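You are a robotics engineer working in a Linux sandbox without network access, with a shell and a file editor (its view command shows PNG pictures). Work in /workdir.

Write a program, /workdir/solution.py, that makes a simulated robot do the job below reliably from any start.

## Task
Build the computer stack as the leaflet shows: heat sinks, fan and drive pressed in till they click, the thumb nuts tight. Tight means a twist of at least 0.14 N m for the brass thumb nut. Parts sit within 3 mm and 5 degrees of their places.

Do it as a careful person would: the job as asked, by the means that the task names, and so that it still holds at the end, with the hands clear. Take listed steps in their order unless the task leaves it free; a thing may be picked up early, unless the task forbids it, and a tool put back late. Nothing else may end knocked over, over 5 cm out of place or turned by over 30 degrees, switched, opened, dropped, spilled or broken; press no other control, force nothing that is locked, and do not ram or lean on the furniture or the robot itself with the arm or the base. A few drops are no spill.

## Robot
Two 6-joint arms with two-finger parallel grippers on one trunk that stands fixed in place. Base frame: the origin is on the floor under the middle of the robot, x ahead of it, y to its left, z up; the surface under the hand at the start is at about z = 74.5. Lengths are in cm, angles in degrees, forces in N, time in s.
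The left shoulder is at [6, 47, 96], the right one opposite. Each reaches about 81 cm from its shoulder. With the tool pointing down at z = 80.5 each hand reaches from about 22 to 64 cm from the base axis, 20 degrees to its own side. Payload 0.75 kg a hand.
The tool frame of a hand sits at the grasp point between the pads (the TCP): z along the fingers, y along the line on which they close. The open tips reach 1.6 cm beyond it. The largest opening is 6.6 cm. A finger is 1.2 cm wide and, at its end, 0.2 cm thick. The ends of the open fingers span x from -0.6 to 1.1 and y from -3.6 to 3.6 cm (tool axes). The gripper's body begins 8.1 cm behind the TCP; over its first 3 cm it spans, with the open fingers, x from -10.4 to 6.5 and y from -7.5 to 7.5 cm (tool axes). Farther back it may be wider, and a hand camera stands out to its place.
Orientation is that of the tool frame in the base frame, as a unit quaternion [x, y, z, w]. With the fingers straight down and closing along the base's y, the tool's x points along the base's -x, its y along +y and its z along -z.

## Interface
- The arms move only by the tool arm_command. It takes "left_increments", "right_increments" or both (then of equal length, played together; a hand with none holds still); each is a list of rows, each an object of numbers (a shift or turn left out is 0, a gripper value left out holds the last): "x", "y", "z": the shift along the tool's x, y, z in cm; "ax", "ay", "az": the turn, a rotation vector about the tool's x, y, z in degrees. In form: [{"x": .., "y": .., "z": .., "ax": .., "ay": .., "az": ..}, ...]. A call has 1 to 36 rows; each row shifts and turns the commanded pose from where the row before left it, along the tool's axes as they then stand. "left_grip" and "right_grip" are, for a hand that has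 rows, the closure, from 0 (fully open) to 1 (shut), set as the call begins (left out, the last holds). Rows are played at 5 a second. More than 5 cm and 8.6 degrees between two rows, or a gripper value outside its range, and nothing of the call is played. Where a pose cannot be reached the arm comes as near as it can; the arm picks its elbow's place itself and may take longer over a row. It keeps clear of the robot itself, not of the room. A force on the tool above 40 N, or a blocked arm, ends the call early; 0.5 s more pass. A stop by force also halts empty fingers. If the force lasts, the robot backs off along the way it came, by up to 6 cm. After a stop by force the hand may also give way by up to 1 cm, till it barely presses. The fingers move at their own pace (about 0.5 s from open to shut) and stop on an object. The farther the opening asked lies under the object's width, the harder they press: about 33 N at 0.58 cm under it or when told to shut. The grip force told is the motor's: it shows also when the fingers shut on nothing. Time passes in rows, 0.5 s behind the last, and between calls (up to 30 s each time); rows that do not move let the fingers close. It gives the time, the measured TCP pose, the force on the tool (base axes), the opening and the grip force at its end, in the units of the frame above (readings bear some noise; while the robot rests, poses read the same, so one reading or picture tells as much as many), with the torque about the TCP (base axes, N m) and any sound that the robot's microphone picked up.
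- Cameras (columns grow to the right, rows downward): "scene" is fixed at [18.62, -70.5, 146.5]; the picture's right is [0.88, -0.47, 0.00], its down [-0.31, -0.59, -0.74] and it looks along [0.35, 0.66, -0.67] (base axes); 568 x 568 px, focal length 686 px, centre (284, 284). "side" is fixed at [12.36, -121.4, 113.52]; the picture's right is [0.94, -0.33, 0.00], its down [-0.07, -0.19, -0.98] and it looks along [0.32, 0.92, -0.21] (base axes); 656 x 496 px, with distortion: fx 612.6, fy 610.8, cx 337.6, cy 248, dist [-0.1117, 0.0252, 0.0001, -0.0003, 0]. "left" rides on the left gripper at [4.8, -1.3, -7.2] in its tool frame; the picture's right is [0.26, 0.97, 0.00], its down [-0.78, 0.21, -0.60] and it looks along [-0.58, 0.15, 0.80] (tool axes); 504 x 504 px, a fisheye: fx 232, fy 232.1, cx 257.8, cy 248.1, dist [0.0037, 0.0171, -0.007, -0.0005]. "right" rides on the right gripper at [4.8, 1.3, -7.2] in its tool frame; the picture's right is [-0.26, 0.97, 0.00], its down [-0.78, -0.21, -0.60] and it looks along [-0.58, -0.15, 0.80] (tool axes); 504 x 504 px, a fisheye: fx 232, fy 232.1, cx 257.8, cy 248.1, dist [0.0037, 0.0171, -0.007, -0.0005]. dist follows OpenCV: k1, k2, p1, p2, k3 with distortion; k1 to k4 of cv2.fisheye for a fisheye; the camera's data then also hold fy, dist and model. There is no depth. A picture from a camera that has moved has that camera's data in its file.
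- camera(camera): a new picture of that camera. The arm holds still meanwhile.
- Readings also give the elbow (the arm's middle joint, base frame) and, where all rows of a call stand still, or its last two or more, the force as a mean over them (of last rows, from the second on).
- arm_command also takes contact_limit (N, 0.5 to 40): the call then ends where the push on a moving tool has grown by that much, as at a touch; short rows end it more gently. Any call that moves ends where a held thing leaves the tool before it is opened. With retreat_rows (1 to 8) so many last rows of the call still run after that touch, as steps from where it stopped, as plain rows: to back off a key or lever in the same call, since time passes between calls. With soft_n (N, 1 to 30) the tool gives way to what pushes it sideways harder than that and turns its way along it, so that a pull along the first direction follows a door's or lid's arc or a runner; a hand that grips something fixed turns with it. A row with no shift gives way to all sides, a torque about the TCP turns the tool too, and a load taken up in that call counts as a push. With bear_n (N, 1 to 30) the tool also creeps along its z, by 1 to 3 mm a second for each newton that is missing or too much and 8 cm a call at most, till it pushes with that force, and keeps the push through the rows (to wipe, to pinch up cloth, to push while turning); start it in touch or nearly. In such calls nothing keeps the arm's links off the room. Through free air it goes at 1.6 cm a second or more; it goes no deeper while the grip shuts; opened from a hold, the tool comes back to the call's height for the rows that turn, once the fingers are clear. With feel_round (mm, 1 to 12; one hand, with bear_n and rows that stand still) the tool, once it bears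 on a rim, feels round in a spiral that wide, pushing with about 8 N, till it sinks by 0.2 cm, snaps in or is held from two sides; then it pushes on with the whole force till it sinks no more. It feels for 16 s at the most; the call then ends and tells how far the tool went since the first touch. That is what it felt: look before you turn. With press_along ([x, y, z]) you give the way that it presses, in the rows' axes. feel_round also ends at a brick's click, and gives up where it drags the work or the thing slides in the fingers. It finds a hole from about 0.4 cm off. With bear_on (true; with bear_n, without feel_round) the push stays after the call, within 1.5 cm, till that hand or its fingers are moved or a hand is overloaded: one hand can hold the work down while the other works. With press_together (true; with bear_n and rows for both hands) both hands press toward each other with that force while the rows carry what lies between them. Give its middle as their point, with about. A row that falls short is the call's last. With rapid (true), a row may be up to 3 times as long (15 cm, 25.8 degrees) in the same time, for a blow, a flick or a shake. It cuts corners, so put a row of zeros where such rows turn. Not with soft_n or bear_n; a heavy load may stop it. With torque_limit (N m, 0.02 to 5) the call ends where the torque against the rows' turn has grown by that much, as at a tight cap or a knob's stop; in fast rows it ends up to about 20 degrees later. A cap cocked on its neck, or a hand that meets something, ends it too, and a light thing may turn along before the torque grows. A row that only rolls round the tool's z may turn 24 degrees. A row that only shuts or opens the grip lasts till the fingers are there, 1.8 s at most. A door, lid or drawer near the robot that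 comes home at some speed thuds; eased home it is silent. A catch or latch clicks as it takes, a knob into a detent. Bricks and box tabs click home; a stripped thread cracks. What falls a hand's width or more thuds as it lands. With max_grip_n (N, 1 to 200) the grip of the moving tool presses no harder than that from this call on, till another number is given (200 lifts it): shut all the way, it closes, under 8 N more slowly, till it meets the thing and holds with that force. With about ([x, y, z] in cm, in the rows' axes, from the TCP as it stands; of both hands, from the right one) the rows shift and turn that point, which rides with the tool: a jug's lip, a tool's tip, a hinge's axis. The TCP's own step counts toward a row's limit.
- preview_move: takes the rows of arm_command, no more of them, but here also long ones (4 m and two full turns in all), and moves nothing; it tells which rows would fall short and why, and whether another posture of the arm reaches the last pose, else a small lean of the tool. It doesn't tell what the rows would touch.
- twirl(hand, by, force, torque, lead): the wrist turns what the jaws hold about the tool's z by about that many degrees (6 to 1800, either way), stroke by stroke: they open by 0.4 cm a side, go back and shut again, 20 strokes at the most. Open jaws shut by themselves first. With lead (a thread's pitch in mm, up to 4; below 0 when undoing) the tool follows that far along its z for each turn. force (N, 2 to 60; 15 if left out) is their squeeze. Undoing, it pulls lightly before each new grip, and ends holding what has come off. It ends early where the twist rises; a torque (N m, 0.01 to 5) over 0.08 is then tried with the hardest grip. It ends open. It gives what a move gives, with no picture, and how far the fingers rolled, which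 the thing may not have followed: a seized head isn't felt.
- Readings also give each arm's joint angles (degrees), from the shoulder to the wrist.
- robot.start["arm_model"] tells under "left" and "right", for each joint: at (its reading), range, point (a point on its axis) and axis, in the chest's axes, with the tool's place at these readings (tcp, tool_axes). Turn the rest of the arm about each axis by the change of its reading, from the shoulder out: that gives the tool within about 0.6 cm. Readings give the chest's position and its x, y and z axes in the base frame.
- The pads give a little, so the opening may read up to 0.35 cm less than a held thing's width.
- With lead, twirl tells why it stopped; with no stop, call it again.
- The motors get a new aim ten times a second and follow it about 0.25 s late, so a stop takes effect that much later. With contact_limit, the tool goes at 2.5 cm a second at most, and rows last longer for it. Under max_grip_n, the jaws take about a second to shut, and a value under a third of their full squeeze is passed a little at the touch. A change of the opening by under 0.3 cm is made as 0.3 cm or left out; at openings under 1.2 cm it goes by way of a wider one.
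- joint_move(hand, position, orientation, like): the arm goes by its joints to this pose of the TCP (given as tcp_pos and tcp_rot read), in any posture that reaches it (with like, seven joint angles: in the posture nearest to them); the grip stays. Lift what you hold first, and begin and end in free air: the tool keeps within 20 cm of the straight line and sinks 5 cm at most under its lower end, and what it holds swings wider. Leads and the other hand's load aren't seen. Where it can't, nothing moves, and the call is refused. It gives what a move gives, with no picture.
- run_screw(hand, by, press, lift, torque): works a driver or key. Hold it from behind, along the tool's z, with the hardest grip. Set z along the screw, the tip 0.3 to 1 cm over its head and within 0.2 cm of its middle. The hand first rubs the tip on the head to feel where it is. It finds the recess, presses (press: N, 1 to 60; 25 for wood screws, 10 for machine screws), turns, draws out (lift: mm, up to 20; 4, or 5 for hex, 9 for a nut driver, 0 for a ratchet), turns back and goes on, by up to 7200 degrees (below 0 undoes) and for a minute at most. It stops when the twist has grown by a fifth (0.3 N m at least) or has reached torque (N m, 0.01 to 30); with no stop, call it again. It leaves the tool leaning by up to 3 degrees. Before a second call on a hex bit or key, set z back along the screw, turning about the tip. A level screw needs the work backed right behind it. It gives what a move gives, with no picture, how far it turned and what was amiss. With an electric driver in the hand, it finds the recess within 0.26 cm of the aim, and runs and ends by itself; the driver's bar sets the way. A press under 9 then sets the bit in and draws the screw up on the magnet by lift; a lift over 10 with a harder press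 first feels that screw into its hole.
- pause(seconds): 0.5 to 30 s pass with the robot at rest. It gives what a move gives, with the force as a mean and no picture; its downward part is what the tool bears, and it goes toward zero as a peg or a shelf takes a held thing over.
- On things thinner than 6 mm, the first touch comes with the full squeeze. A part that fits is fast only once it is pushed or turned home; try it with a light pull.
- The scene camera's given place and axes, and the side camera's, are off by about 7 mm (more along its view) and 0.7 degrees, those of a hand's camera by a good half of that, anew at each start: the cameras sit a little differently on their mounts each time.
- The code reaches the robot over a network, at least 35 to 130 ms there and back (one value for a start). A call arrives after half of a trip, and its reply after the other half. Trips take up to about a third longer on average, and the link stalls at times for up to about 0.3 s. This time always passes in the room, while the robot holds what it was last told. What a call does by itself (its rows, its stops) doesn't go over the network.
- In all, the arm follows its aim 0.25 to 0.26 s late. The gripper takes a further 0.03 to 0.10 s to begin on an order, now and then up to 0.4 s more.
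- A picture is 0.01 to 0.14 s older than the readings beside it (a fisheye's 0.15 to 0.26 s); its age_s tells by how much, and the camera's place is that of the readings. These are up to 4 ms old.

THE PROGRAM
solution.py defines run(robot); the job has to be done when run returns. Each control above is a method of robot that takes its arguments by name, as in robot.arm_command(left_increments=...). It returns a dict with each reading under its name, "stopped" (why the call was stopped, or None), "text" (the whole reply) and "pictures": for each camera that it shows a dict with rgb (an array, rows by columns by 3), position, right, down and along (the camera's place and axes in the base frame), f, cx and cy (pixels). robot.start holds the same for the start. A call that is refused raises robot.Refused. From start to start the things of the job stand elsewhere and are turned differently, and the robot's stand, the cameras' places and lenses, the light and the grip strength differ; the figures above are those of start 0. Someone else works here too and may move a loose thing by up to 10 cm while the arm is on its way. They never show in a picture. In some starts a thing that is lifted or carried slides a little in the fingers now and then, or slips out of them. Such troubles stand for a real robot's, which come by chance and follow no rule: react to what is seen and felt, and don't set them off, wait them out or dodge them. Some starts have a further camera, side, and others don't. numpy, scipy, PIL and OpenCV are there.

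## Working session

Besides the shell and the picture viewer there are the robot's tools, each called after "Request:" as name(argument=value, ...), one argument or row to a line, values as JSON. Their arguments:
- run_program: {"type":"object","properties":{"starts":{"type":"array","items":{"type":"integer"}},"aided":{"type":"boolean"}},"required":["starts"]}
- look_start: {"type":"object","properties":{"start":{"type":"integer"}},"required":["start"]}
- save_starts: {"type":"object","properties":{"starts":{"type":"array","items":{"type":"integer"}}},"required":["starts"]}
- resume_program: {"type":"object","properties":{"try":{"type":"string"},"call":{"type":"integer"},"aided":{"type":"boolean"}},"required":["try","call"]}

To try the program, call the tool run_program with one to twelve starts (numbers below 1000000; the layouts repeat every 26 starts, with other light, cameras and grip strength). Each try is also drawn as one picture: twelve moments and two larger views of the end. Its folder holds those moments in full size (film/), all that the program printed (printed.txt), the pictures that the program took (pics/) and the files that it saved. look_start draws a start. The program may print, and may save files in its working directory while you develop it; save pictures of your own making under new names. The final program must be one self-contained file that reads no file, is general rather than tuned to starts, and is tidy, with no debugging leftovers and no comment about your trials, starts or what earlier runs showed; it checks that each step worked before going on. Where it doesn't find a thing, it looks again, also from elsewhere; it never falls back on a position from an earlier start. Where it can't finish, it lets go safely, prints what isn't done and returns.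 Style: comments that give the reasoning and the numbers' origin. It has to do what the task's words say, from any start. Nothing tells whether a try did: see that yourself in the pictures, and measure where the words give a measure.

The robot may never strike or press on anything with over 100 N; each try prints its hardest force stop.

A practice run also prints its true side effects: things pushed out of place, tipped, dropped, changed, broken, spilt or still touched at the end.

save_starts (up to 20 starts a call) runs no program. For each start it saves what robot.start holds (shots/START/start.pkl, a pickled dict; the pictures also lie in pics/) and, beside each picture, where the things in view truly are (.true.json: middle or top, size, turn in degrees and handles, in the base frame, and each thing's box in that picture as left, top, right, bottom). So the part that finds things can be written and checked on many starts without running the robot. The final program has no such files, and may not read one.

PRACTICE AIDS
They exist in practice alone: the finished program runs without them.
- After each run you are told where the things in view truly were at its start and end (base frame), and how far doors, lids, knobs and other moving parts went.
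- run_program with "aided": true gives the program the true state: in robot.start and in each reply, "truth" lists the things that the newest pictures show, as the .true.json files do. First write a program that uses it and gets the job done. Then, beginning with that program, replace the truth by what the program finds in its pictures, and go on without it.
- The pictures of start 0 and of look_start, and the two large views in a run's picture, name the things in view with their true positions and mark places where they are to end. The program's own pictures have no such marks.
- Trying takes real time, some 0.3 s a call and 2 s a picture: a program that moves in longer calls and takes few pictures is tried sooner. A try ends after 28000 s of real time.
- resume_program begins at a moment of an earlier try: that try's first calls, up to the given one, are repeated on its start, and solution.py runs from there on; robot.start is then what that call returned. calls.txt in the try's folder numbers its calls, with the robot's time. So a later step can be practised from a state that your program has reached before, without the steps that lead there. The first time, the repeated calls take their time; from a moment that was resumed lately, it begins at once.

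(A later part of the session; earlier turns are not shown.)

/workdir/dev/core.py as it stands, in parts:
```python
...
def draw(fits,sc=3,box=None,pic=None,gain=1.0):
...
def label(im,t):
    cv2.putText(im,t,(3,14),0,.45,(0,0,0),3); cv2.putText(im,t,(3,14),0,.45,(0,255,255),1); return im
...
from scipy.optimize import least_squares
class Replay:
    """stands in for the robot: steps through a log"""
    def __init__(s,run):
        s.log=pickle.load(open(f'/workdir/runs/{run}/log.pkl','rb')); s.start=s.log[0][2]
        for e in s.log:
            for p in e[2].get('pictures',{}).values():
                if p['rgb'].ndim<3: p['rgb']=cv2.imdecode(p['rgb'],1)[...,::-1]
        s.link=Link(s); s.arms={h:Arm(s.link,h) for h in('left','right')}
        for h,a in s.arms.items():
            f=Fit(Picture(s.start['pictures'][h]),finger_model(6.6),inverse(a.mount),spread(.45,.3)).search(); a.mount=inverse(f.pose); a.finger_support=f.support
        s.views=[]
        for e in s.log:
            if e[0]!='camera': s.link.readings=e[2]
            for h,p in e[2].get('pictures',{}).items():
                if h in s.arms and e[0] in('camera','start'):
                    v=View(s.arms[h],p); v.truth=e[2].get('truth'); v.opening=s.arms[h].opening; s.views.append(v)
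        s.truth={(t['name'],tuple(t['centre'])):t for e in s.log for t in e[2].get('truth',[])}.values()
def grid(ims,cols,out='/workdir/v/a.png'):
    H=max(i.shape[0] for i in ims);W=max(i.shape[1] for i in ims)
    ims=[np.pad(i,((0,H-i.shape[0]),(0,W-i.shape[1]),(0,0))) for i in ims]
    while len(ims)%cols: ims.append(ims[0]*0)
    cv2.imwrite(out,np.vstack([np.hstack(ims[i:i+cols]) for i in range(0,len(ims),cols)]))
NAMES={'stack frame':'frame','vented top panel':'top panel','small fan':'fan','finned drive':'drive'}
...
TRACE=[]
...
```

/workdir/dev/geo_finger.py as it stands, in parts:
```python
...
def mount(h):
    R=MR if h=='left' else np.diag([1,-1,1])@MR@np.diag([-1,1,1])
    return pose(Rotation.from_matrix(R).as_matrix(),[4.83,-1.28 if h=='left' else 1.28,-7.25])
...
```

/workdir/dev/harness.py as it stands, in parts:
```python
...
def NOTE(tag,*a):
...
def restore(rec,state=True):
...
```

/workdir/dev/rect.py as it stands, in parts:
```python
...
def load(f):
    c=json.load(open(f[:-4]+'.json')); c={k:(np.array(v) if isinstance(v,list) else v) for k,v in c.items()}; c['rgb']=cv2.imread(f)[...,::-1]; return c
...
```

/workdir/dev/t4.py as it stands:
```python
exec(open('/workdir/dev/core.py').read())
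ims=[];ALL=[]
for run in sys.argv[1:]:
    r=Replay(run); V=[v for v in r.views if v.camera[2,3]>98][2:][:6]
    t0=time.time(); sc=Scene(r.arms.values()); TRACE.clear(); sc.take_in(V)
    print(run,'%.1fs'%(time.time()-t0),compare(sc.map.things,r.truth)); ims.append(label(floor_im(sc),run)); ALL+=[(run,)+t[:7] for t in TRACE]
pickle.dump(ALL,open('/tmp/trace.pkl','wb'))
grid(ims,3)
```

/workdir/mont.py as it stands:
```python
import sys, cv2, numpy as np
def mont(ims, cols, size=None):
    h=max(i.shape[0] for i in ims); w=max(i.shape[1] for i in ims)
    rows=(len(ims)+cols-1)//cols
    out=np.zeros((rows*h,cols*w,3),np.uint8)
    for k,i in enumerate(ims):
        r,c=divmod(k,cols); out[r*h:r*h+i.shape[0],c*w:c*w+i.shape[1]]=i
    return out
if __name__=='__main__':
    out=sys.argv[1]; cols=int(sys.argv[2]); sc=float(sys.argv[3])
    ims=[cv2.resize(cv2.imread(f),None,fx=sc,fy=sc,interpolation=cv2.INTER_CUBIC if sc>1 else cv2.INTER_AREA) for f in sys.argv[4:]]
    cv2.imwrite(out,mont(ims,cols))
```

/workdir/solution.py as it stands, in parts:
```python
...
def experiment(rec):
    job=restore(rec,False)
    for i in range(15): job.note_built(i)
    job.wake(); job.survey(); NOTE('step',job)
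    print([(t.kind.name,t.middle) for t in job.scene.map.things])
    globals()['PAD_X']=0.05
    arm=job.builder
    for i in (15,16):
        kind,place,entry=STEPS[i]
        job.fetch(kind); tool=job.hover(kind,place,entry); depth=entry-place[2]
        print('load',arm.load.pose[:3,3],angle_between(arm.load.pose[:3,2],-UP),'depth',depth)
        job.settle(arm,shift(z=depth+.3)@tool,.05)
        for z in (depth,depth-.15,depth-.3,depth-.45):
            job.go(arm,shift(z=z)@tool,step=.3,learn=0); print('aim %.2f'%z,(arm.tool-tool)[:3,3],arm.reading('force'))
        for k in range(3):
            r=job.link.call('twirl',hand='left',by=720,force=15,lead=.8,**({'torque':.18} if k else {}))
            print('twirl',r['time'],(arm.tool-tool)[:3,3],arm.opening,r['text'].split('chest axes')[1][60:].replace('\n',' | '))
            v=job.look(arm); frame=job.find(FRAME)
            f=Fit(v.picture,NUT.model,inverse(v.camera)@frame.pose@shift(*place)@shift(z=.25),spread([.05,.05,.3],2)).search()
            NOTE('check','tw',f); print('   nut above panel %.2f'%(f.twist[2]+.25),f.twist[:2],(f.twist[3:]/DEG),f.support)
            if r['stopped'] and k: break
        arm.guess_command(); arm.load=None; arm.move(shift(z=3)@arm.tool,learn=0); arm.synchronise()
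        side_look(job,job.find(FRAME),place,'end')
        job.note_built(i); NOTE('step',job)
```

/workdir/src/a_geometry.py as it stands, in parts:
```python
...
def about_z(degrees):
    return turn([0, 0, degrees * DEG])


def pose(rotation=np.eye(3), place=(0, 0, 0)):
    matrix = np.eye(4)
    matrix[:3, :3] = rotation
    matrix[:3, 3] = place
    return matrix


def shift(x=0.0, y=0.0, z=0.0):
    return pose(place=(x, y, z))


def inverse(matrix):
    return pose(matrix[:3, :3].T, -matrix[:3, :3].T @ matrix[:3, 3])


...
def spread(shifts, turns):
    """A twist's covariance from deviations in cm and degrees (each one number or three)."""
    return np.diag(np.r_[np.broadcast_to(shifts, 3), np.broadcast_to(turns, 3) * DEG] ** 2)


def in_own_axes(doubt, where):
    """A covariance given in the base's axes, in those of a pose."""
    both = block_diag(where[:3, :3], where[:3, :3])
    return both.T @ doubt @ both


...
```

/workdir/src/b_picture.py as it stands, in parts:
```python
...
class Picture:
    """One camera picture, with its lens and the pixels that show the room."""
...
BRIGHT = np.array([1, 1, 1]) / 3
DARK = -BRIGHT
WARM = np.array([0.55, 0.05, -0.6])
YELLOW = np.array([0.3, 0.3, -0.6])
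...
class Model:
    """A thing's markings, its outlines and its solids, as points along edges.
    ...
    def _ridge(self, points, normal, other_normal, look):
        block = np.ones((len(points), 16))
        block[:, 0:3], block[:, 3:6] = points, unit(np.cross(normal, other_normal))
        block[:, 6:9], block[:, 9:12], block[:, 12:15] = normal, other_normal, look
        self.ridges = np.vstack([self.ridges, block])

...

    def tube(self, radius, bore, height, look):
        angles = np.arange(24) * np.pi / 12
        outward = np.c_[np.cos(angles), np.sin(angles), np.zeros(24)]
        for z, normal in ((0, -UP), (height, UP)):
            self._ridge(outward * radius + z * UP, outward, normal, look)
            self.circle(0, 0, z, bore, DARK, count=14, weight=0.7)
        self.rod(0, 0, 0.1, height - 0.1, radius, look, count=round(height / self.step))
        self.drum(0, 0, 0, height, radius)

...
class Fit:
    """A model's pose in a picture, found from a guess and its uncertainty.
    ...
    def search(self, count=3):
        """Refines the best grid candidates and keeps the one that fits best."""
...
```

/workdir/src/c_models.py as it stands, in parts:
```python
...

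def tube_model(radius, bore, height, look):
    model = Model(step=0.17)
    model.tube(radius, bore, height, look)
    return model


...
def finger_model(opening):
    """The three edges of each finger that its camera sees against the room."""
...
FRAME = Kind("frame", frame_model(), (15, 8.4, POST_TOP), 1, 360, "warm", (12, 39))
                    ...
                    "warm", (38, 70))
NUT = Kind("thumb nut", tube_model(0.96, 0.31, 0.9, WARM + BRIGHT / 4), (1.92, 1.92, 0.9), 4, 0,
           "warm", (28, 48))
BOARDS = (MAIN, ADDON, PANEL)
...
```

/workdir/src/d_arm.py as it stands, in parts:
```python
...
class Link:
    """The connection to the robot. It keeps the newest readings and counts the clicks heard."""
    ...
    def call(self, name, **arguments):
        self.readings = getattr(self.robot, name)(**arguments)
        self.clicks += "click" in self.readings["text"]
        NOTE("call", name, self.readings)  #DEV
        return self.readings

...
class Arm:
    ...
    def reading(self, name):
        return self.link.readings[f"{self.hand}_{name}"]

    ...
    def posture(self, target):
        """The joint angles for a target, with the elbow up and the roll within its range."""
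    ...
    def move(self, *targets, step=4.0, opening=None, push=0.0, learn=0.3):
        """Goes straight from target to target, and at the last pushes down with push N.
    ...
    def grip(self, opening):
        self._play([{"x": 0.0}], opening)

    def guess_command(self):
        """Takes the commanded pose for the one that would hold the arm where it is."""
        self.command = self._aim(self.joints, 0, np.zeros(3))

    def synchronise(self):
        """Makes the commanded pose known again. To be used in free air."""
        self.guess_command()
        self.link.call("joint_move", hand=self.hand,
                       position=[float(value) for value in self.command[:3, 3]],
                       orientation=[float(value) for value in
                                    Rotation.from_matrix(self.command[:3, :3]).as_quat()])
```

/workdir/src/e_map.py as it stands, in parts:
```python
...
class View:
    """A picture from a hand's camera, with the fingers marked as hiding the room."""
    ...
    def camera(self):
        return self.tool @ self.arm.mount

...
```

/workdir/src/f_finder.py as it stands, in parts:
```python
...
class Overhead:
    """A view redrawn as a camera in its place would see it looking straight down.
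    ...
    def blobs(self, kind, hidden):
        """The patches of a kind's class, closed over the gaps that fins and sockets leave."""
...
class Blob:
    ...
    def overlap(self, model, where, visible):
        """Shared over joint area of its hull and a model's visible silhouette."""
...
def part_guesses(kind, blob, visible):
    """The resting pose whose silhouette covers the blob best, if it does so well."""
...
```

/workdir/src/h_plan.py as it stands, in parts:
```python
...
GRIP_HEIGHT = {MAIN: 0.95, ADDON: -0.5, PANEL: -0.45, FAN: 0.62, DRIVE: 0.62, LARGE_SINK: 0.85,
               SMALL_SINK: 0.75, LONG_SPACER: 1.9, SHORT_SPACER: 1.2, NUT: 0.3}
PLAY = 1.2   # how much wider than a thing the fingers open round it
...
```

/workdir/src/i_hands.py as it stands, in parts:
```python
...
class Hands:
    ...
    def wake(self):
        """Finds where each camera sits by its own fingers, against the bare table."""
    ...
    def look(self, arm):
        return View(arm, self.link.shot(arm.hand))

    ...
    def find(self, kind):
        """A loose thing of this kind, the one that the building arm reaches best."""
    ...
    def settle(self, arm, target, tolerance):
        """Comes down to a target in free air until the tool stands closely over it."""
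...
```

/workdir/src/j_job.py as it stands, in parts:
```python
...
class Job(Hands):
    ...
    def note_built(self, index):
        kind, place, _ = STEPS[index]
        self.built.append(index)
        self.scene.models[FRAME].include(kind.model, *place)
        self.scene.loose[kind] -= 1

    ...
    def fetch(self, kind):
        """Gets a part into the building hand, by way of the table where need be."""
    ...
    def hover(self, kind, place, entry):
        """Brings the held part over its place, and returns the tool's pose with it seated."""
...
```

View /workdir/v/a.png

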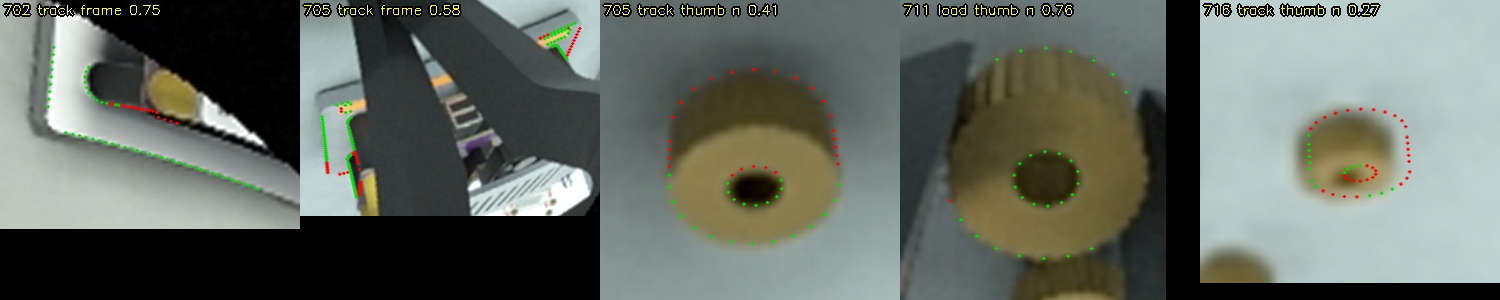

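```bash
cd /workdir; grep -h "slipped\|trouble" runs/013*/printed.txt | cut -c1-80 | sort -k3 | uniq -c -f2 | head -30; python - <<'EOF'
p='/workdir/src/b_picture.py'; s=open(p).read()
s=s.replace('''    def tube(self, radius, bore, height, look):''','''    def tube(self, radius, bore, height, look, top_look=None):''')
s=s.replace('''        for z, normal in ((0, -UP), (height, UP)):
            self._ridge(outward * radius + z * UP, outward, normal, look)
''','''        for z, normal, end in ((0, -UP, look), (height, UP, look if top_look is None else top_look)):
            self._ridge(outward * radius + z * UP, outward, normal, end)
''')
open(p,'w').write(s)
p='/workdir/src/c_models.py'; s=open(p).read()
s=s.replace('''def tube_model(radius, bore, height, look):
    model = Model(step=0.17)
    model.tube(radius, bore, height, look)''','''def tube_model(*sizes_and_looks):
    model = Model(step=0.17)
    model.tube(*sizes_and_looks)''')
open(p,'w').write(s)
EOF
cat > dev/nut2.py <<'EOF'
exec(open('/workdir/dev/core.py').read())
D=[]
for run in sorted(os.listdir('/workdir/runs')):
    if not run.startswith(('012','013')): continue
    r=Replay(run); V=[v for v in r.views if v.camera[2,3]>98][2:][:11 if run[2]=='3' else 6]
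    T=np.array([t['centre'] for t in r.log[0][2]['truth']+[t for v in V for t in v.truth or []] ])
    for v in V:
        o=Overhead(v)
        for b in o.blobs(NUT,~o.free):
            if not 28<=b.hue<=48: continue
            g=part_guesses(NUT,b,o.free)
            g=[x for x in g if x[2,2]>.9 and b.overlap(NUT.model,x,o.free)>.65]
            if g and np.linalg.norm(T[:,:2]-g[0][:2,3],axis=1).min()>2.5 and g[0][0,3]<66 and -38<g[0][1,3]<45: D.append((v.picture,inverse(o.camera)@g[0],in_own_axes(spread(.25,[2.5,2.5,7]),g[0])))
print(len(D))
for name,a,b in (('W/W',WARM,WARM),('W/W+B4',WARM,WARM+BRIGHT/4),('W+D4/W+B4',WARM+DARK/4,WARM+BRIGHT/4),('W+D2/W+B4',WARM+DARK/2,WARM+BRIGHT/4),('W+D2/W',WARM+DARK/2,WARM),('W+D/W',WARM+DARK,WARM),('W+D2/Y',WARM+DARK/2,YELLOW)):
    m=tube_model(.96,.31,.9,a,b); F=[Fit(p,m,g,d).search() for p,g,d in D]; s=np.array([f.support for f in F])
    print(name,np.percentile(s,[2,5,10,25,50,75]))
    if name=='W+D2/W': grid([label(draw([F[i]],180,gain=1.2),'%.2f'%s[i]) for i in np.argsort(s)[:24]],8)
EOF
python dev/nut2.py
```

```text
      5 137 t228 trouble not threaded
      3 395 t631 trouble the drive can't be reached
      1 217 t342 trouble the long spacer isn't where it was
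      2 758 t1297 trouble the thumb nut can't be reached
      5 688 t1206 trouble the thumb nut isn't where it was
      1 708 t1140 trouble the thumb nut slipped out of the fingers
      1 646 t1033 trouble the top panel slipped out of the fingers
Still running in the background as job /tmp/bash_jobs.1000/de07cc9e67aa (pid 3247).
```

View /workdir/v/a.png

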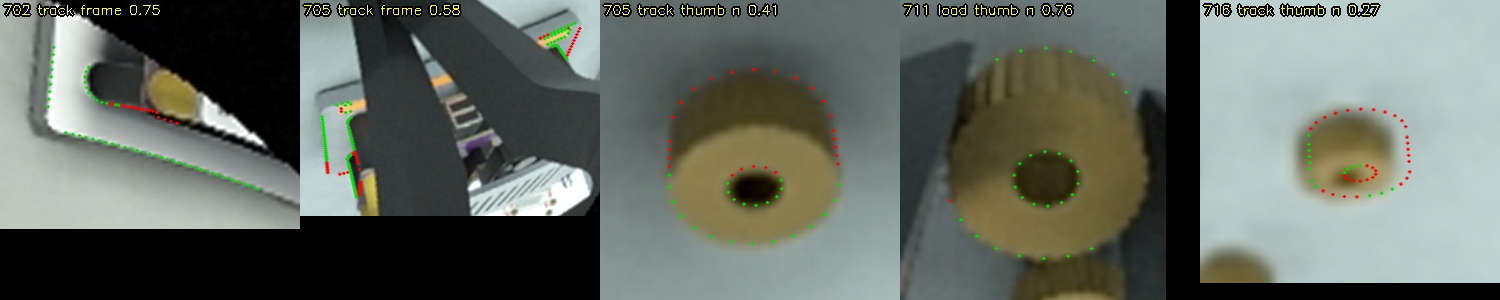

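```bash
cat /tmp/bash_jobs.1000/de07cc9e67aa/stdout | tail -12; cat /tmp/bash_jobs.1000/de07cc9e67aa/stderr | tail; cat /tmp/bash_jobs.1000/de07cc9e67aa/rc; ps aux --sort=-%mem | head -5; free -m
```

```text
      5 137 t228 trouble not threaded
      3 395 t631 trouble the drive can't be reached
      1 217 t342 trouble the long spacer isn't where it was
      2 758 t1297 trouble the thumb nut can't be reached
      5 688 t1206 trouble the thumb nut isn't where it was
      1 708 t1140 trouble the thumb nut slipped out of the fingers
      1 646 t1033 trouble the top panel slipped out of the fingers
bash: line 126:  3256 Killed                     python dev/nut2.py
137
USER       PID %CPU %MEM    VSZ   RSS TTY      STAT START   TIME COMMAND
root         1  0.4  0.3  67380 13148 ?        S<Ll Dec26   0:40 /process_api --firecracker-init --addr 0.0.0.0:2024 --max-ws-buffer-size 32768 --block-local-connections --log-vsock-port 5002 --control-vsock-port 5001 --listen-vsock-port 2024 --tcp-readiness-only --auth-required
agent     3292  0.0  0.1   7112  4236 ?        R    02:28   0:00 ps aux --sort=-%mem
agent      448  0.0  0.0   6008  3308 ?        Ss   Dec26   0:00 bash /dev/fd/3
               total        used        free      shared  buff/cache   available
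Mem:            3984         226        3864          13          34        3757
Swap:              0           0           0
```

```bash
cd /workdir; python - <<'EOF'
p='/workdir/dev/core.py'; s=open(p).read()
a=s.index('class Replay:'); b=s.index('def grid(')
s=s[:a]+'''class Replay:
    """stands in for the robot: gives the logged views lazily"""
    def __init__(s,run):
        s.log=pickle.load(open(f'/workdir/runs/{run}/log.pkl','rb')); s.start=s.log[0][2]
        s.start['pictures']={h:s.shot(p) for h,p in s.start['pictures'].items()}
        s.link=Link(s); s.arms={h:Arm(s.link,h) for h in('left','right')}
        s.cams=[(n,list(e[2]['pictures'])[0]) for n,e in enumerate(s.log) if e[0]=='camera']
        for h,a in s.arms.items():
            n=[n for n,c in s.cams if c==h][:1]
            p=s.shot(s.log[n[0]][2]['pictures'][h]) if n and not run.startswith('012') else s.start['pictures'][h]
            f=Fit(Picture(p),finger_model(6.6),inverse(a.mount),spread(.45,.3)).search(); a.mount=inverse(f.pose); a.finger_support=f.support
        s.truth=list({(t['name'],tuple(t['centre'])):t for e in s.log[:60] for t in e[2].get('truth',[])}.values())
        s.high=[n for n,h in s.cams if h in s.arms and s.before(n)[h+'_tcp_pos'][2]>92]
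    def shot(s,p): return dict(p,rgb=cv2.imdecode(p['rgb'],1)[...,::-1]) if p['rgb'].ndim<3 else p
    def before(s,n):
        while s.log[n][0]=='camera': n-=1
        return s.log[n][2]
    def view(s,n):
        s.link.readings=s.before(n); (h,p),=s.log[n][2]['pictures'].items()
        v=View(s.arms[h],s.shot(p)); v.truth=s.log[n][2].get('truth'); v.opening=s.arms[h].opening; return v
    def survey(s): return [s.view(n) for n in (s.high[:6] if len(s.log)<200 else s.high[2:13])]
'''+s[b:]
open(p,'w').write(s)
p='/workdir/dev/t4.py'; s=open(p).read()
s=s.replace("V=[v for v in r.views if v.camera[2,3]>98][2:][:6]","V=r.survey()").replace("ALL+=[(run,)+t[:7] for t in TRACE]","del r,V,sc").replace("pickle.dump(ALL,open('/tmp/trace.pkl','wb'))\n","")
open(p,'w').write(s)
EOF
cat > dev/nut2.py <<'EOF'
exec(open('/workdir/dev/core.py').read())
O=(('W/W',WARM,WARM),('W+D4/W+B4',WARM+DARK/4,WARM+BRIGHT/4),('W+D2/W+B4',WARM+DARK/2,WARM+BRIGHT/4),('W+D2/W',WARM+DARK/2,WARM),('W+D/W',WARM+DARK,WARM),('W+D2/Y',WARM+DARK/2,YELLOW))
M=[tube_model(.96,.31,.9,a,b) for _,a,b in O]; S=[]; I=[]
for run in sorted(os.listdir('/workdir/runs')):
    if not run.startswith(('012','013')): continue
    r=Replay(run); V=r.survey()
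    T=np.array([t['centre'] for t in r.truth])
    for v in V:
        o=Overhead(v)
        for b in o.blobs(NUT,~o.free):
            if not 28<=b.hue<=48: continue
            g=[x for x in part_guesses(NUT,b,o.free) if x[2,2]>.9 and b.overlap(NUT.model,x,o.free)>.65]
            if g and np.linalg.norm(T[:,:2]-g[0][:2,3],axis=1).min()>2.5 and g[0][0,3]<66 and -38<g[0][1,3]<45:
                F=[Fit(v.picture,m,inverse(o.camera)@g[0],in_own_axes(spread(.25,[2.5,2.5,7]),g[0])).search() for m in M]
                S.append([f.support for f in F]); I.append(label(draw([F[3]],180,gain=1.2),'%.2f'%F[3].support))
    del r,V
S=np.array(S); print(len(S))
for (name,_,_),s in zip(O,S.T): print(name,np.percentile(s,[2,5,10,25,50,75]))
grid([I[i] for i in np.argsort(S[:,3])[:24]],8)
EOF
timeout 500 python dev/nut2.py
```

```text
133
W/W [0.3  0.33 0.35 0.44 0.56 0.65]
W+D4/W+B4 [0.28 0.35 0.4  0.54 0.67 0.77]
W+D2/W+B4 [0.33 0.37 0.44 0.56 0.67 0.76]
W+D2/W [0.34 0.37 0.41 0.58 0.7  0.78]
W+D/W [0.34 0.38 0.43 0.57 0.67 0.77]
W+D2/Y [0.32 0.36 0.41 0.58 0.69 0.77]
```

View /workdir/v/a.png

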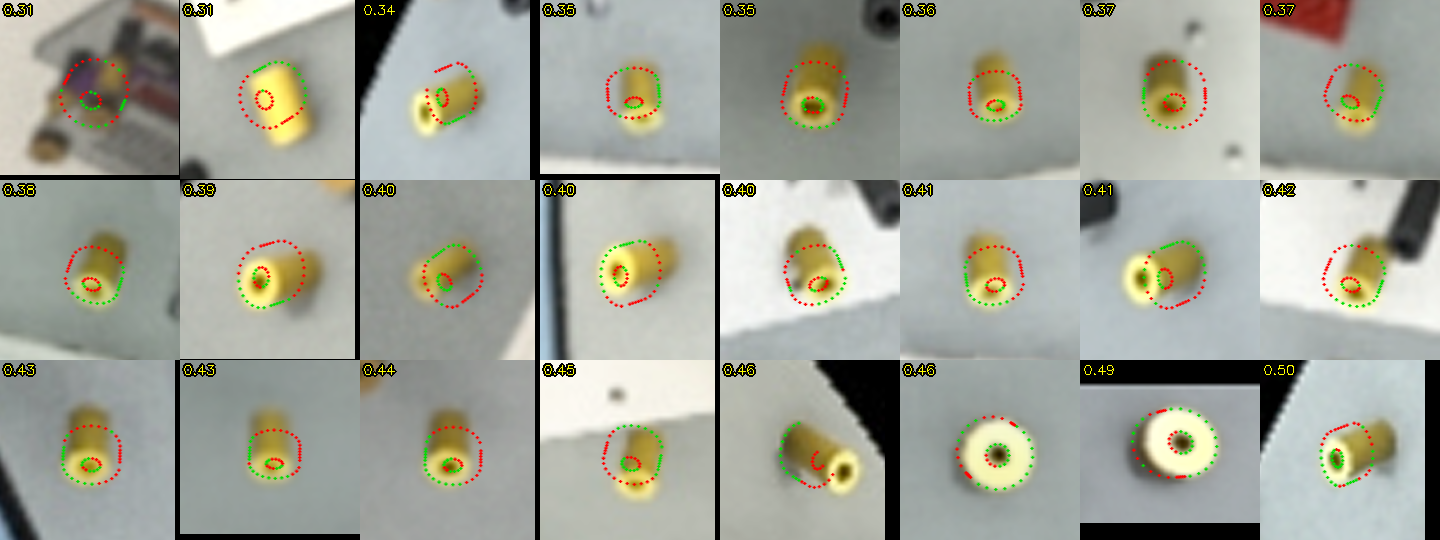

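```bash
cd /workdir; sed -i 's|tube_model(0.96, 0.31, 0.9, WARM + BRIGHT / 4), (1.92, 1.92, 0.9), 4, 0,|tube_model(0.96, 0.31, 0.9, WARM + DARK / 2, WARM + BRIGHT / 6),|; s|^           "warm", (28, 48))|           (1.92, 1.92, 0.9), 4, 0, "warm", (28, 48))|' src/c_models.py; grep -n -A1 '^NUT' src/c_models.py
python - <<'EOF'
p='/workdir/solution.py'; s=open(p).read()
s=s.replace("        job.fetch(kind); tool=job.hover(kind,place,entry); depth=entry-place[2]\n","""        for _ in range(5):
            try: job.fetch(kind); tool=job.hover(kind,place,entry); break
            except Trouble as t: print(t)
        depth=entry-place[2]
""").replace("(15,16)","(16,17)").replace("range(15)","range(16)").replace("=0.05\n","=0.1\n")
open(p,'w').write(s)
EOF
sed -i 's/range(16)/range(15)/; s/(16,17)/(15,16)/' solution.py; cat solution.py | head -24
```

```text
162:NUT = Kind("thumb nut", tube_model(0.96, 0.31, 0.9, WARM + DARK / 2, WARM + BRIGHT / 6),
163-           (1.92, 1.92, 0.9), 4, 0, "warm", (28, 48))
RESUME=('013_start21',670)
exec(open('/workdir/dev/harness.py').read())
def side_look(job,frame,place,tag):
    arm=job.builder; keep=arm.tool
    job.view_frame(arm,frame); v=job.look(arm)
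    f=Fit(v.picture,NUT.model,inverse(v.camera)@frame.pose@shift(*place)@shift(z=.25),spread([.05,.05,.3],2)).search()
    NOTE('check',tag,f); print(tag,'nut above panel %.2f'%(f.twist[2]+.25),f.twist[:2],(f.twist[3:]/DEG),f.support)
def experiment(rec):
    job=restore(rec,False)
    for i in range(15): job.note_built(i)
    job.wake(); job.survey(); NOTE('step',job)
    print([(t.kind.name,t.middle) for t in job.scene.map.things])
    globals()['PAD_X']=0.1
    arm=job.builder
    for i in (15,16):
        kind,place,entry=STEPS[i]
        for _ in range(5):
            try: job.fetch(kind); tool=job.hover(kind,place,entry); break
            except Trouble as t: print(t)
        depth=entry-place[2]
        print('load',arm.load.pose[:3,3],angle_between(arm.load.pose[:3,2],-UP),'depth',depth)
        job.settle(arm,shift(z=depth+.3)@tool,.05)
        for z in (depth,depth-.15,depth-.3,depth-.45):
            job.go(arm,shift(z=z)@tool,step=.3,learn=0); print('aim %.2f'%z,(arm.tool-tool)[:3,3],arm.reading('force'))
```

Request:
resume_program(
  try="013_start21",
  call=670,
  aided=true,
)

```text
start 21: the program ran to its end; ended at 1237 s after 64 calls; force stops 0; side effects: none; picture: runs/015_start21/film.png
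truly, at the start (base frame, cm): stack frame middle [47.5, 13.3, 78.2], turned -98.0 degrees; main board middle [33.2, 41.8, 75.4], turned 178.0 degrees; add-on board middle [46.4, 33.5, 76.2], turned -90.0 degrees; vented top panel middle [55.6, 33.6, 75.8], turned -90.0 degrees; long spacer middle [61.2, 9.0, 76.0], turned 35.0 degrees; short spacer middle [35.5, -22.4, 75.6], turned -159.0 degrees; long spacer middle [60.7, -15.1, 76.0], turned 35.0 degrees; short spacer middle [63.0, -18.6, 75.6], turned -16.0 degrees; long spacer middle [32.9, -5.8, 76.0], turned -36.0 degrees; short spacer middle [30.3, -11.9, 75.6], turned -151.0 degrees; long spacer middle [46.3, 2.0, 76.0], turned 61.0 degrees; short spacer middle [35.7, -18.7, 75.6], turned 8.0 degrees; large heat sink middle [31.0, 17.5, 75.3], turned -165.0 degrees; small heat sink middle [53.5, -23.8, 75.2], turned 4.0 degrees; small fan middle [37.0, 16.5, 75.1], turned -101.0 degrees; finned drive middle [61.1, 13.7, 75.1], turned 77.0 degrees
truly, at the end (base frame, cm): stack frame middle [45.8, 18.1, 78.2], turned -93.0 degrees; main board middle [45.8, 18.1, 77.1], turned -93.0 degrees; add-on board middle [45.9, 18.1, 79.1], turned -93.0 degrees; vented top panel middle [45.8, 18.0, 81.1], turned -93.0 degrees; long spacer middle [48.3, 23.5, 77.1], turned 95.0 degrees; long spacer middle [47.7, 12.4, 77.1], turned 68.0 degrees; short spacer middle [47.7, 12.4, 79.8], turned -37.0 degrees; long spacer middle [43.9, 23.8, 77.1], turned 116.0 degrees; long spacer middle [43.3, 12.6, 77.1], turned -33.0 degrees; short spacer middle [43.3, 12.6, 79.8], turned -29.0 degrees; large heat sink middle [46.8, 19.0, 77.3], turned 87.0 degrees; small heat sink middle [45.8, 14.9, 77.3], turned 177.0 degrees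; small fan middle [46.0, 20.4, 79.5], turned 86.0 degrees; finned drive middle [45.7, 15.4, 79.3], turned -93.0 degrees; brass thumb nut middle [55.4, -0.9, 75.1], turned 153.0 degrees; brass thumb nut middle [59.4, -5.6, 75.1], turned -124.0 degrees
[('frame', array([47.75, 16.77, 78.2 ])), ('thumb nut', array([55.88, -1.02, 74.96])), ('thumb nut', array([34.44,  8.96, 74.96])), ('thumb nut', array([59.94, -5.83, 74.95])), ('thumb nut', array([30.24, 10.7 , 74.95]))]
load [0.14 0.05 1.82] 0.14837723299729352 depth 0.6099999999999994
aim 0.61 [0.07 0.05 0.6 ] [-10.5, 5.2, -0.6]
aim 0.46 [0.06 0.05 0.59] [6.1, -3.4, 3.5]
aim 0.31 [0.08 0.04 0.59] [1.6, -0.4, 9.5]
aim 0.16 [0.08 0.04 0.59] [-5.2, 3.9, 10.4]
twirl 1188.8 [-0.16 -0.07  0.45] 1.78 s rolled: 274.0 | strokes: 5 | stopped: the arm has no room for the strokes
   nut above panel 0.59 [ 0.02 -0.02] [0.81 0.07 0.  ] 0.5705326190620768
twirl 1213.4 [-0.31 -0.06  0.47] 1.82 s rolled: 34.0 | strokes: 3 | stopped: the arm has no room for the strokes
   nut above panel 0.60 [ 0.01 -0.02] [1.17 0.52 0.  ] 0.49529266747157363
end nut above panel 0.35 [-0. -0.] [ 0.01 -0.04 -0.  ] 0.018094856852371607
the thumb nut isn't where it was
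the thumb nut can't be reached
the thumb nut can't be reached
the thumb nut can't be reached
the thumb nut can't be reached
Traceback (most recent call last):
  File "<string>", line 54, in run
  File "solution.py", line 21, in experiment
    print('load',arm.load.pose[:3,3],angle_between(arm.load.pose[:3,2],-UP),'depth',depth)
                 ^^^^^^^^^^^^^
AttributeError: 'NoneType' object has no attribute 'pose'
calls 735 sim 1236 real 251 cpu 23
```

```bash
cd /workdir; awk '$1>=703' runs/015*21*/notes.txt | grep -v "^right\|^chest" | cut -c1-260; python - <<'EOF'
import pickle,numpy as np
log=pickle.load(open('/workdir/runs/015_start21/log.pkl','rb'))
print(log[0][2]['arm_model']['left']['range'])
for n,e in enumerate(log):
    if n>716 and n<732 and e[0]!='camera': print(n,e[0],e[2]['time'],e[2]['left_joint angles'],e[2]['left_tcp_pos'],e[2]['left_grip_width'],e[2]['left_wrist_torque'])
    if e[0]=='twirl': print(e[2]['text'][:300])
print([t for e in log[671:] for t in e[2].get('truth',[]) if 'nut' in t['name']][:3])
print([n for n,e in enumerate(log) if n>703 and e[0]=='camera'])
EOF
```

```text
703 t1133 move right [-0.14 -0.04 -0.  ] 0.00 [6.3, 3.8, 2.0] 6.60
704 t1137 move left [-0.06  0.17 -0.25] 0.00 [-5.5, 8.8, 2.5] 6.60
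705 t1137 track frame sup 0.66 exp 127 sur 5 True
705 t1137 track thumb nut sup 0.77 exp 44 sur 21 True
705 t1137 track thumb nut sup 0.77 exp 44 sur 4 True
705 t1137 grasp left thumb nut [30.32 10.32 74.96] 0.00 0.00
706 t1139 move left [-0.02  0.2  -0.15] 0.00 [-5.1, 6.9, 0.6] 3.10
707 t1140 move left [ 0.06 -0.01  0.02] 0.00 [-5.3, 6.9, 2.6] 3.10
708 t1142 move left [ 0.04  0.01 -0.02] 0.00 [0.8, -1.1, 3.6] 3.10
709 t1142 closed 1.75 1.92 [ 0.02 -0.03  0.02][ 0.1  0.  -0.1]
710 t1144 move left [-0.    0.03 -0.26] 0.00 [-0.4, 0.3, -6.6] 1.75
711 t1144 load thumb nut sup 0.76 exp 25 sur 1 (0.76 0.79) [ 0.02  0.04 -0.06][0.2 0.1 0. ] [0.12 0.04 1.84]
712 t1150 move left [-0.04 -0.04 -0.14] 0.00 [-9.4, 5.9, 0.4] 1.75
713 t1150 track frame sup 0.84 exp 289 sur 8 True
713 t1150 load thumb nut sup 0.84 exp 25 sur 0 (0.84 0.85) [ 0.02  0.01 -0.02][-0. -0. -0.] [0.14 0.05 1.82]
713 t1150 seat thumb nut 3.21
714 t1152 move left [-0.03 -0.04 -0.17] 0.00 [-8.4, 3.9, 1.2] 1.75
715 t1153 move left [ 0.09 -0.05  0.07] 0.00 [6.4, -3.0, 0.0] 1.75
716 t1154 move left [-0.01  0.01 -0.06] 0.00 [4.2, -3.2, 1.1] 1.75
716 t1154 settle 2 0.02 [-0.01  0.01 -0.06]
717 t1155 move left [ 0.07  0.05 -0.01] 0.00 [-10.5, 5.2, -0.6] 1.75
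718 t1156 move left [0.06 0.05 0.13] 0.00 [6.1, -3.4, 3.5] 1.75
719 t1158 move left [0.08 0.04 0.28] 0.00 [1.6, -0.4, 9.5] 1.75
720 t1159 move left [0.08 0.04 0.43] 0.00 [-5.2, 3.9, 10.4] 1.75
721 t1189 call twirl the arm has no room for the strokes fingers rolled: 274.0 | strokes: 5 | stopped: the arm has no room for the strokes
722 t1189 check tw sup 0.57 exp 25 sur 2 [ 0.02 -0.02  0.34][0.8 0.1 0. ]
723 t1213 call twirl the arm has no room for the strokes fingers rolled: 34.0 | strokes: 3 | stopped: the arm has no room for the strokes
724 t1213 check tw sup 0.50 exp 26 sur 2 [ 0.01 -0.02  0.35][1.2 0.5 0. ]
725 t1215 move left [-0.55  0.05 -0.94] 0.00 [2.4, -1.5, -12.8] 1.78
727 t1223 move left [-0.12 -0.1   0.34] 0.00 [-11.7, 9.1, -1.2] 6.60
728 t1223 track frame sup 0.04 exp 466 sur 19 False
728 t1223 track thumb nut sup 0.50 exp 26 sur 0 True
729 t1223 check end sup 0.02 exp 44 sur 0 [-0.  -0.   0.1][ 0. -0. -0.]
729 t1223 step 
730 t1226 move left [-0.22  0.09 -0.12] 0.00 [1.1, -2.0, 2.9] 6.60
731 t1226 track thumb nut sup 0.67 exp 44 sur 55 False
732 t1231 move left [0.04 0.01 0.33] 0.00 [1.3, -0.6, -4.3] 6.60
733 t1236 move right [-0.17 -0.14 -0.27] 0.00 [-9.7, -9.4, 2.9] 6.60
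734 t1236 track thumb nut sup 0.76 exp 44 sur 13 True
734 t1236 track thumb nut sup 0.74 exp 44 sur 5 True
[[-175.0, 175.0], [-104.0, 70.0], [0.0, 0.0], [2.0, 178.0], [-175.0, 175.0], [-105.0, 126.0], [-175.0, 175.0]]
717 arm_command 1155.3 [29.8, 32.5, 0.0, 86.2, 1.4, 62.8, 96.9] [46.5, 23.28, 83.71] 1.75 [-0.17, -0.15, -0.01]
718 arm_command 1156.3 [29.9, 32.5, 0.0, 86.2, 1.1, 62.8, 97.0] [46.5, 23.29, 83.7] 1.75 [0.04, 0.29, 0.0]
719 arm_command 1157.5 [29.9, 32.5, 0.0, 86.3, 1.1, 62.7, 97.1] [46.52, 23.28, 83.7] 1.75 [0.14, 0.3, 0.0]
720 arm_command 1158.9 [29.9, 32.5, 0.0, 86.3, 1.1, 62.7, 97.1] [46.52, 23.28, 83.7] 1.75 [0.17, 0.07, 0.02]
721 twirl 1188.8 [30.3, 32.6, 0.0, 86.3, 0.8, 62.9, -174.7] [46.28, 23.17, 83.56] 1.78 [-0.14, 0.08, 0.08]
time: 1188.8
left_tcp_pos: [46.28, 23.17, 83.56]
left_tcp_rot: [0.977, -0.213, -0.018, 0.001]
left_force: [-1.7, 2.9, -0.3]
left_wrist_torque: [-0.14, 0.08, 0.08]
left_grip_width: 1.78
left_grasp_force: 15.4
left_joint angles: [30.3, 32.6, 0.0, 86.3, 0.8, 62.9, -174.7]
left_elbow: [24.31, 36.29, 118
723 twirl 1213.4 [30.4, 32.6, 0.0, 86.3, 0.9, 63.3, -154.7] [46.13, 23.18, 83.58] 1.82 [-0.21, -0.17, 0.07]
time: 1213.4
left_tcp_pos: [46.13, 23.18, 83.58]
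left_tcp_rot: [0.999, -0.04, -0.02, -0.004]
left_force: [-0.9, 0.7, 0.1]
left_wrist_torque: [-0.21, -0.17, 0.07]
left_grip_width: 1.82
left_grasp_force: 14.9
left_joint angles: [30.4, 32.6, 0.0, 86.3, 0.9, 63.3, -154.7]
left_elbow: [24.31, 36.29, 118.
725 arm_command 1214.8 [30.7, 30.7, 0.0, 85.3, 0.7, 67.5, -154.9] [45.57, 23.22, 85.66] 1.78 [0.06, -0.15, 0.0]
726 joint_move 1215.7 [30.8, 30.7, 0.0, 85.3, 0.6, 67.6, -155.0] [45.57, 23.21, 85.71] 1.75 [0.17, 0.23, -0.01]
727 arm_command 1222.9 [35.5, 41.6, 0.0, 61.2, 1.1, 79.1, 4.0] [48.91, 15.92, 87.89] 6.6 [-0.17, -0.16, -0.04]
730 arm_command 1226.4 [52.8, 37.2, 0.0, 87.1, 1.1, 57.7, -2.9] [34.16, 9.41, 79.43] 6.6 [0.21, 0.13, -0.04]
[{'name': 'brass thumb nut', 'centre': [55.4, -0.9, 75.1], 'size': [1.9, 1.9, 1.2], 'yaw': 153.0, 'tilt': 0, 'foot_top_z': [74.5, 75.7]}, {'name': 'brass thumb nut', 'centre': [59.4, -5.6, 75.1], 'size': [1.9, 1.9, 1.2], 'yaw': -124.0, 'tilt': 0, 'foot_top_z': [74.5, 75.7]}, {'name': 'brass thumb nut', 'centre': [55.4, -0.9, 75.1], 'size': [1.9, 1.9, 1.2], 'yaw': 153.0, 'tilt': 0, 'foot_top_z': [74.5, 75.7]}]
[705, 711, 713, 722, 724, 728, 729, 731, 734]
```

View /workdir/runs/015_start21/film.png

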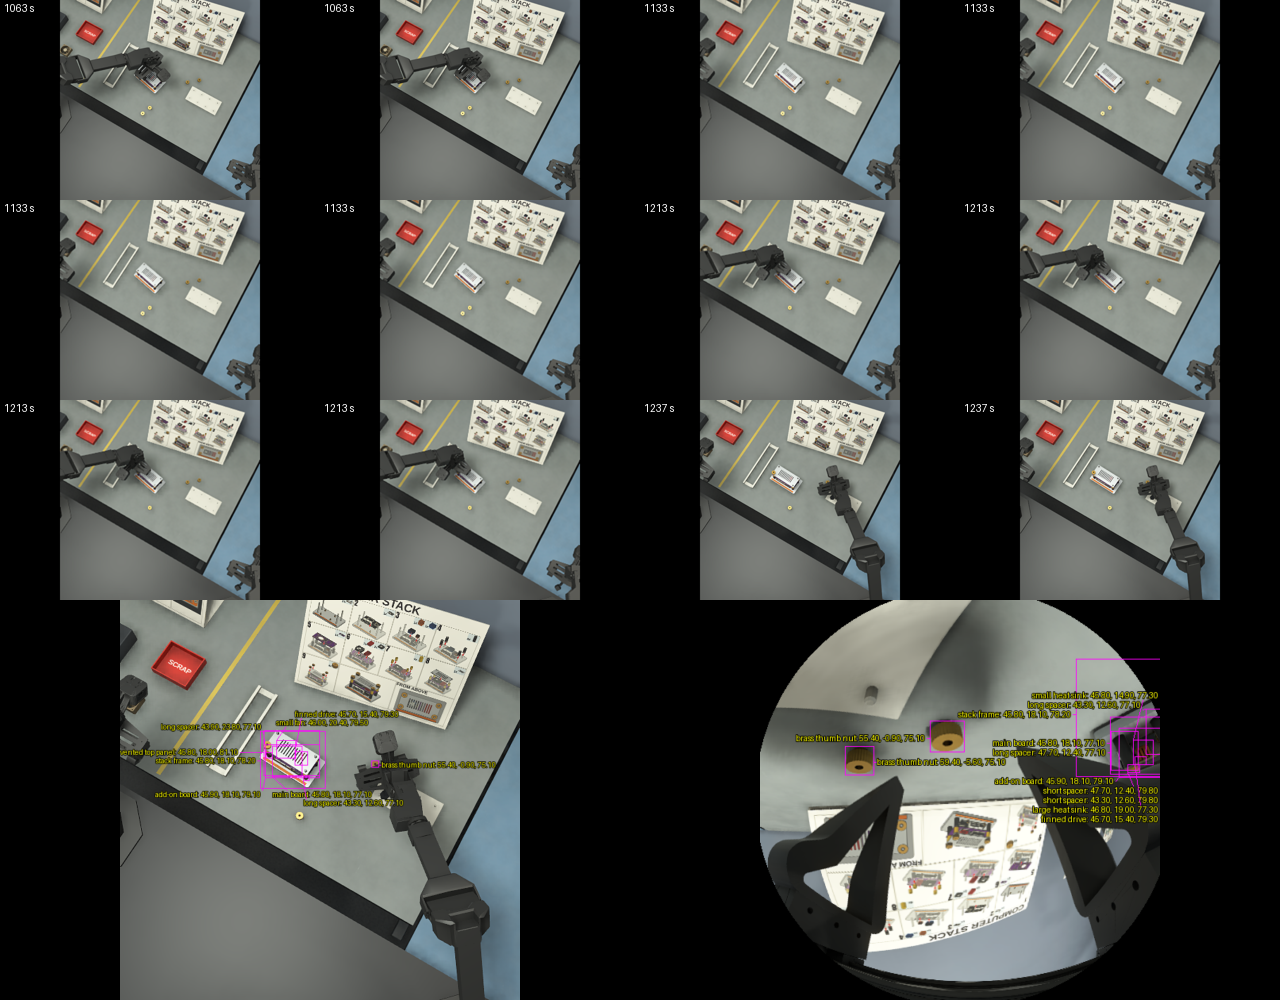

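```bash
cd /workdir
python - <<'EOF'
import pickle,numpy as np
log=pickle.load(open('/workdir/runs/013_start21/log.pkl','rb'))
for n,e in enumerate(log):
    if n>722 and n<728 and e[0]!='camera': print(n,e[0],e[2]['time'],e[2]['left_joint angles'],e[2]['left_tcp_pos'],e[2]['left_grip_width'],e[2]['left_wrist_torque'])
# roll torque against the sense of the last roll
T=[];prev=None
for e in log:
    if 'left_joint angles' not in e[2]: continue
    q=e[2]['left_joint angles'][6]
    if prev is not None and abs(q-prev)>5: T.append(np.sign(q-prev)*e[2]['left_wrist_torque'][2])
    prev=q
print(np.percentile(T,[5,25,50,75,95]))
EOF
```

```text
723 arm_command 1165.3 [29.5, 33.0, 0.0, 85.4, 3.8, 65.1, -145.0] [45.87, 23.07, 83.73] 1.75 [0.18, 0.09, -0.03]
724 arm_command 1167.0 [29.5, 33.2, 0.0, 85.4, 3.8, 64.9, -145.0] [45.91, 23.09, 83.55] 1.75 [0.19, 0.16, 0.04]
725 twirl 1229.1 [29.3, 35.7, 0.0, 82.1, 2.7, 66.6, -159.3] [46.85, 23.08, 82.96] 6.57 [-0.25, -0.24, 0.05]
726 arm_command 1230.1 [29.3, 35.7, 0.0, 82.1, 2.7, 66.6, -159.3] [46.85, 23.08, 82.96] 6.57 [-0.24, -0.24, 0.09]
727 arm_command 1231.2 [30.2, 35.8, 0.0, 82.1, 3.0, 66.7, -159.7] [46.42, 22.38, 82.98] 2.81 [-0.12, -0.17, 0.04]
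[-0.06   -0.03   -0.01    0.01    0.1175]
```

```bash
cd /workdir; sed -i 's|tube_model(0.96, 0.31, 0.9, WARM + DARK / 2|tube_model(0.94, 0.3, 1.2, WARM + DARK / 2|; s|(1.92, 1.92, 0.9), 4, 0|(1.9, 1.9, 1.2), 4, 0|' src/c_models.py; sed -i 's/NUT: 0.3}/NUT: 0.4}/' src/h_plan.py
cat > solution.py <<'EOF'
RESUME=('013_start21',670)
exec(open('/workdir/dev/harness.py').read())
def height(job,place):
    arm=job.builder; v=job.look(arm); frame=job.find(FRAME)
    f=Fit(v.picture,NUT.model,inverse(v.camera)@frame.pose@shift(*place)@shift(z=.15),spread([.05,.05,.2],1)).search()
    NOTE('check','tw',f); return 'nut z %.2f xy %s sup %.2f intool %s'%(f.twist[2]+.15,f.twist[:2],f.support,(arm.mount@f.pose)[:3,3])
def experiment(rec):
    job=restore(rec,False)
    for i in range(15): job.note_built(i)
    job.wake(); job.survey(); NOTE('step',job)
    globals()['PAD_X']=0.05
    arm=job.builder
    def st(): return f"t{job.link.readings['time']:.0f} q7 {arm.reading('joint angles')[6]} d{(arm.tool@arm.load.pose-seat)[:3,3]} w{arm.opening} g{arm.reading('grasp_force')} F{arm.reading('force')} Tz {arm.reading('wrist_torque')[2]} {job.link.readings['stopped'] or ''} {[l for l in job.link.readings['text'].split(chr(10)) if 'heard' in l]}"
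    def roll(deg,per,**kw):
        n=int(abs(deg)/per+.99); job.link.call('arm_command',left_increments=[{'az':deg/n}]*n,**kw); arm.command=arm.command@pose(about_z(deg))
    for i in (15,16):
        kind,place,entry=STEPS[i]
        for _ in range(5):
            try: job.fetch(kind); tool=job.hover(kind,place,entry); break
            except Trouble as t: print(t)
        seat=tool@arm.load.pose; depth=entry-place[2]
        tool=seat@pose(about_z(150-arm.posture(tool)[5]/DEG))@inverse(arm.load.pose)
        job.go(arm,shift(z=depth+1)@tool); print('load',arm.load.pose[:3,3])
        job.settle(arm,shift(z=depth+.3)@tool,.05)
        job.go(arm,shift(z=.1)@tool,step=.3,learn=0); print('down',st())
        if i==15:
            for k in range(8):
                for j in range(3):
                    roll(100,20,max_grip_n=8,left_grip=1); print(' roll',st())
                arm.grip(2.7); roll(-300,23); print(k,height(job,place),st())
                job.link.call('arm_command',left_increments=[{'x':0}]*3,left_grip=1)
                if k>=2 and 'z 0.0' in height(job,place) or k==5: break
            job.link.call('arm_command',left_increments=[{'x':0}]*3,left_grip=1,max_grip_n=200)
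            for j in range(14): roll(8,4); print(' fine',st())
        else:
            for by in (90,360,720):
                r=job.link.call('twirl',hand='left',by=by,force=15,lead=.8,torque=.2); print('twirl',st(),r['text'].split('chest axes')[1][50:].replace('\n',' | '),height(job,place))
            arm.guess_command()
        arm.grip(3.0); arm.load=None; arm.move(shift(z=3)@arm.tool,learn=0); arm.synchronise(); arm.grip(6.6)
        print('end',height(job,place))
        job.note_built(i); NOTE('step',job)
EOF
```

```text
(no output)
```

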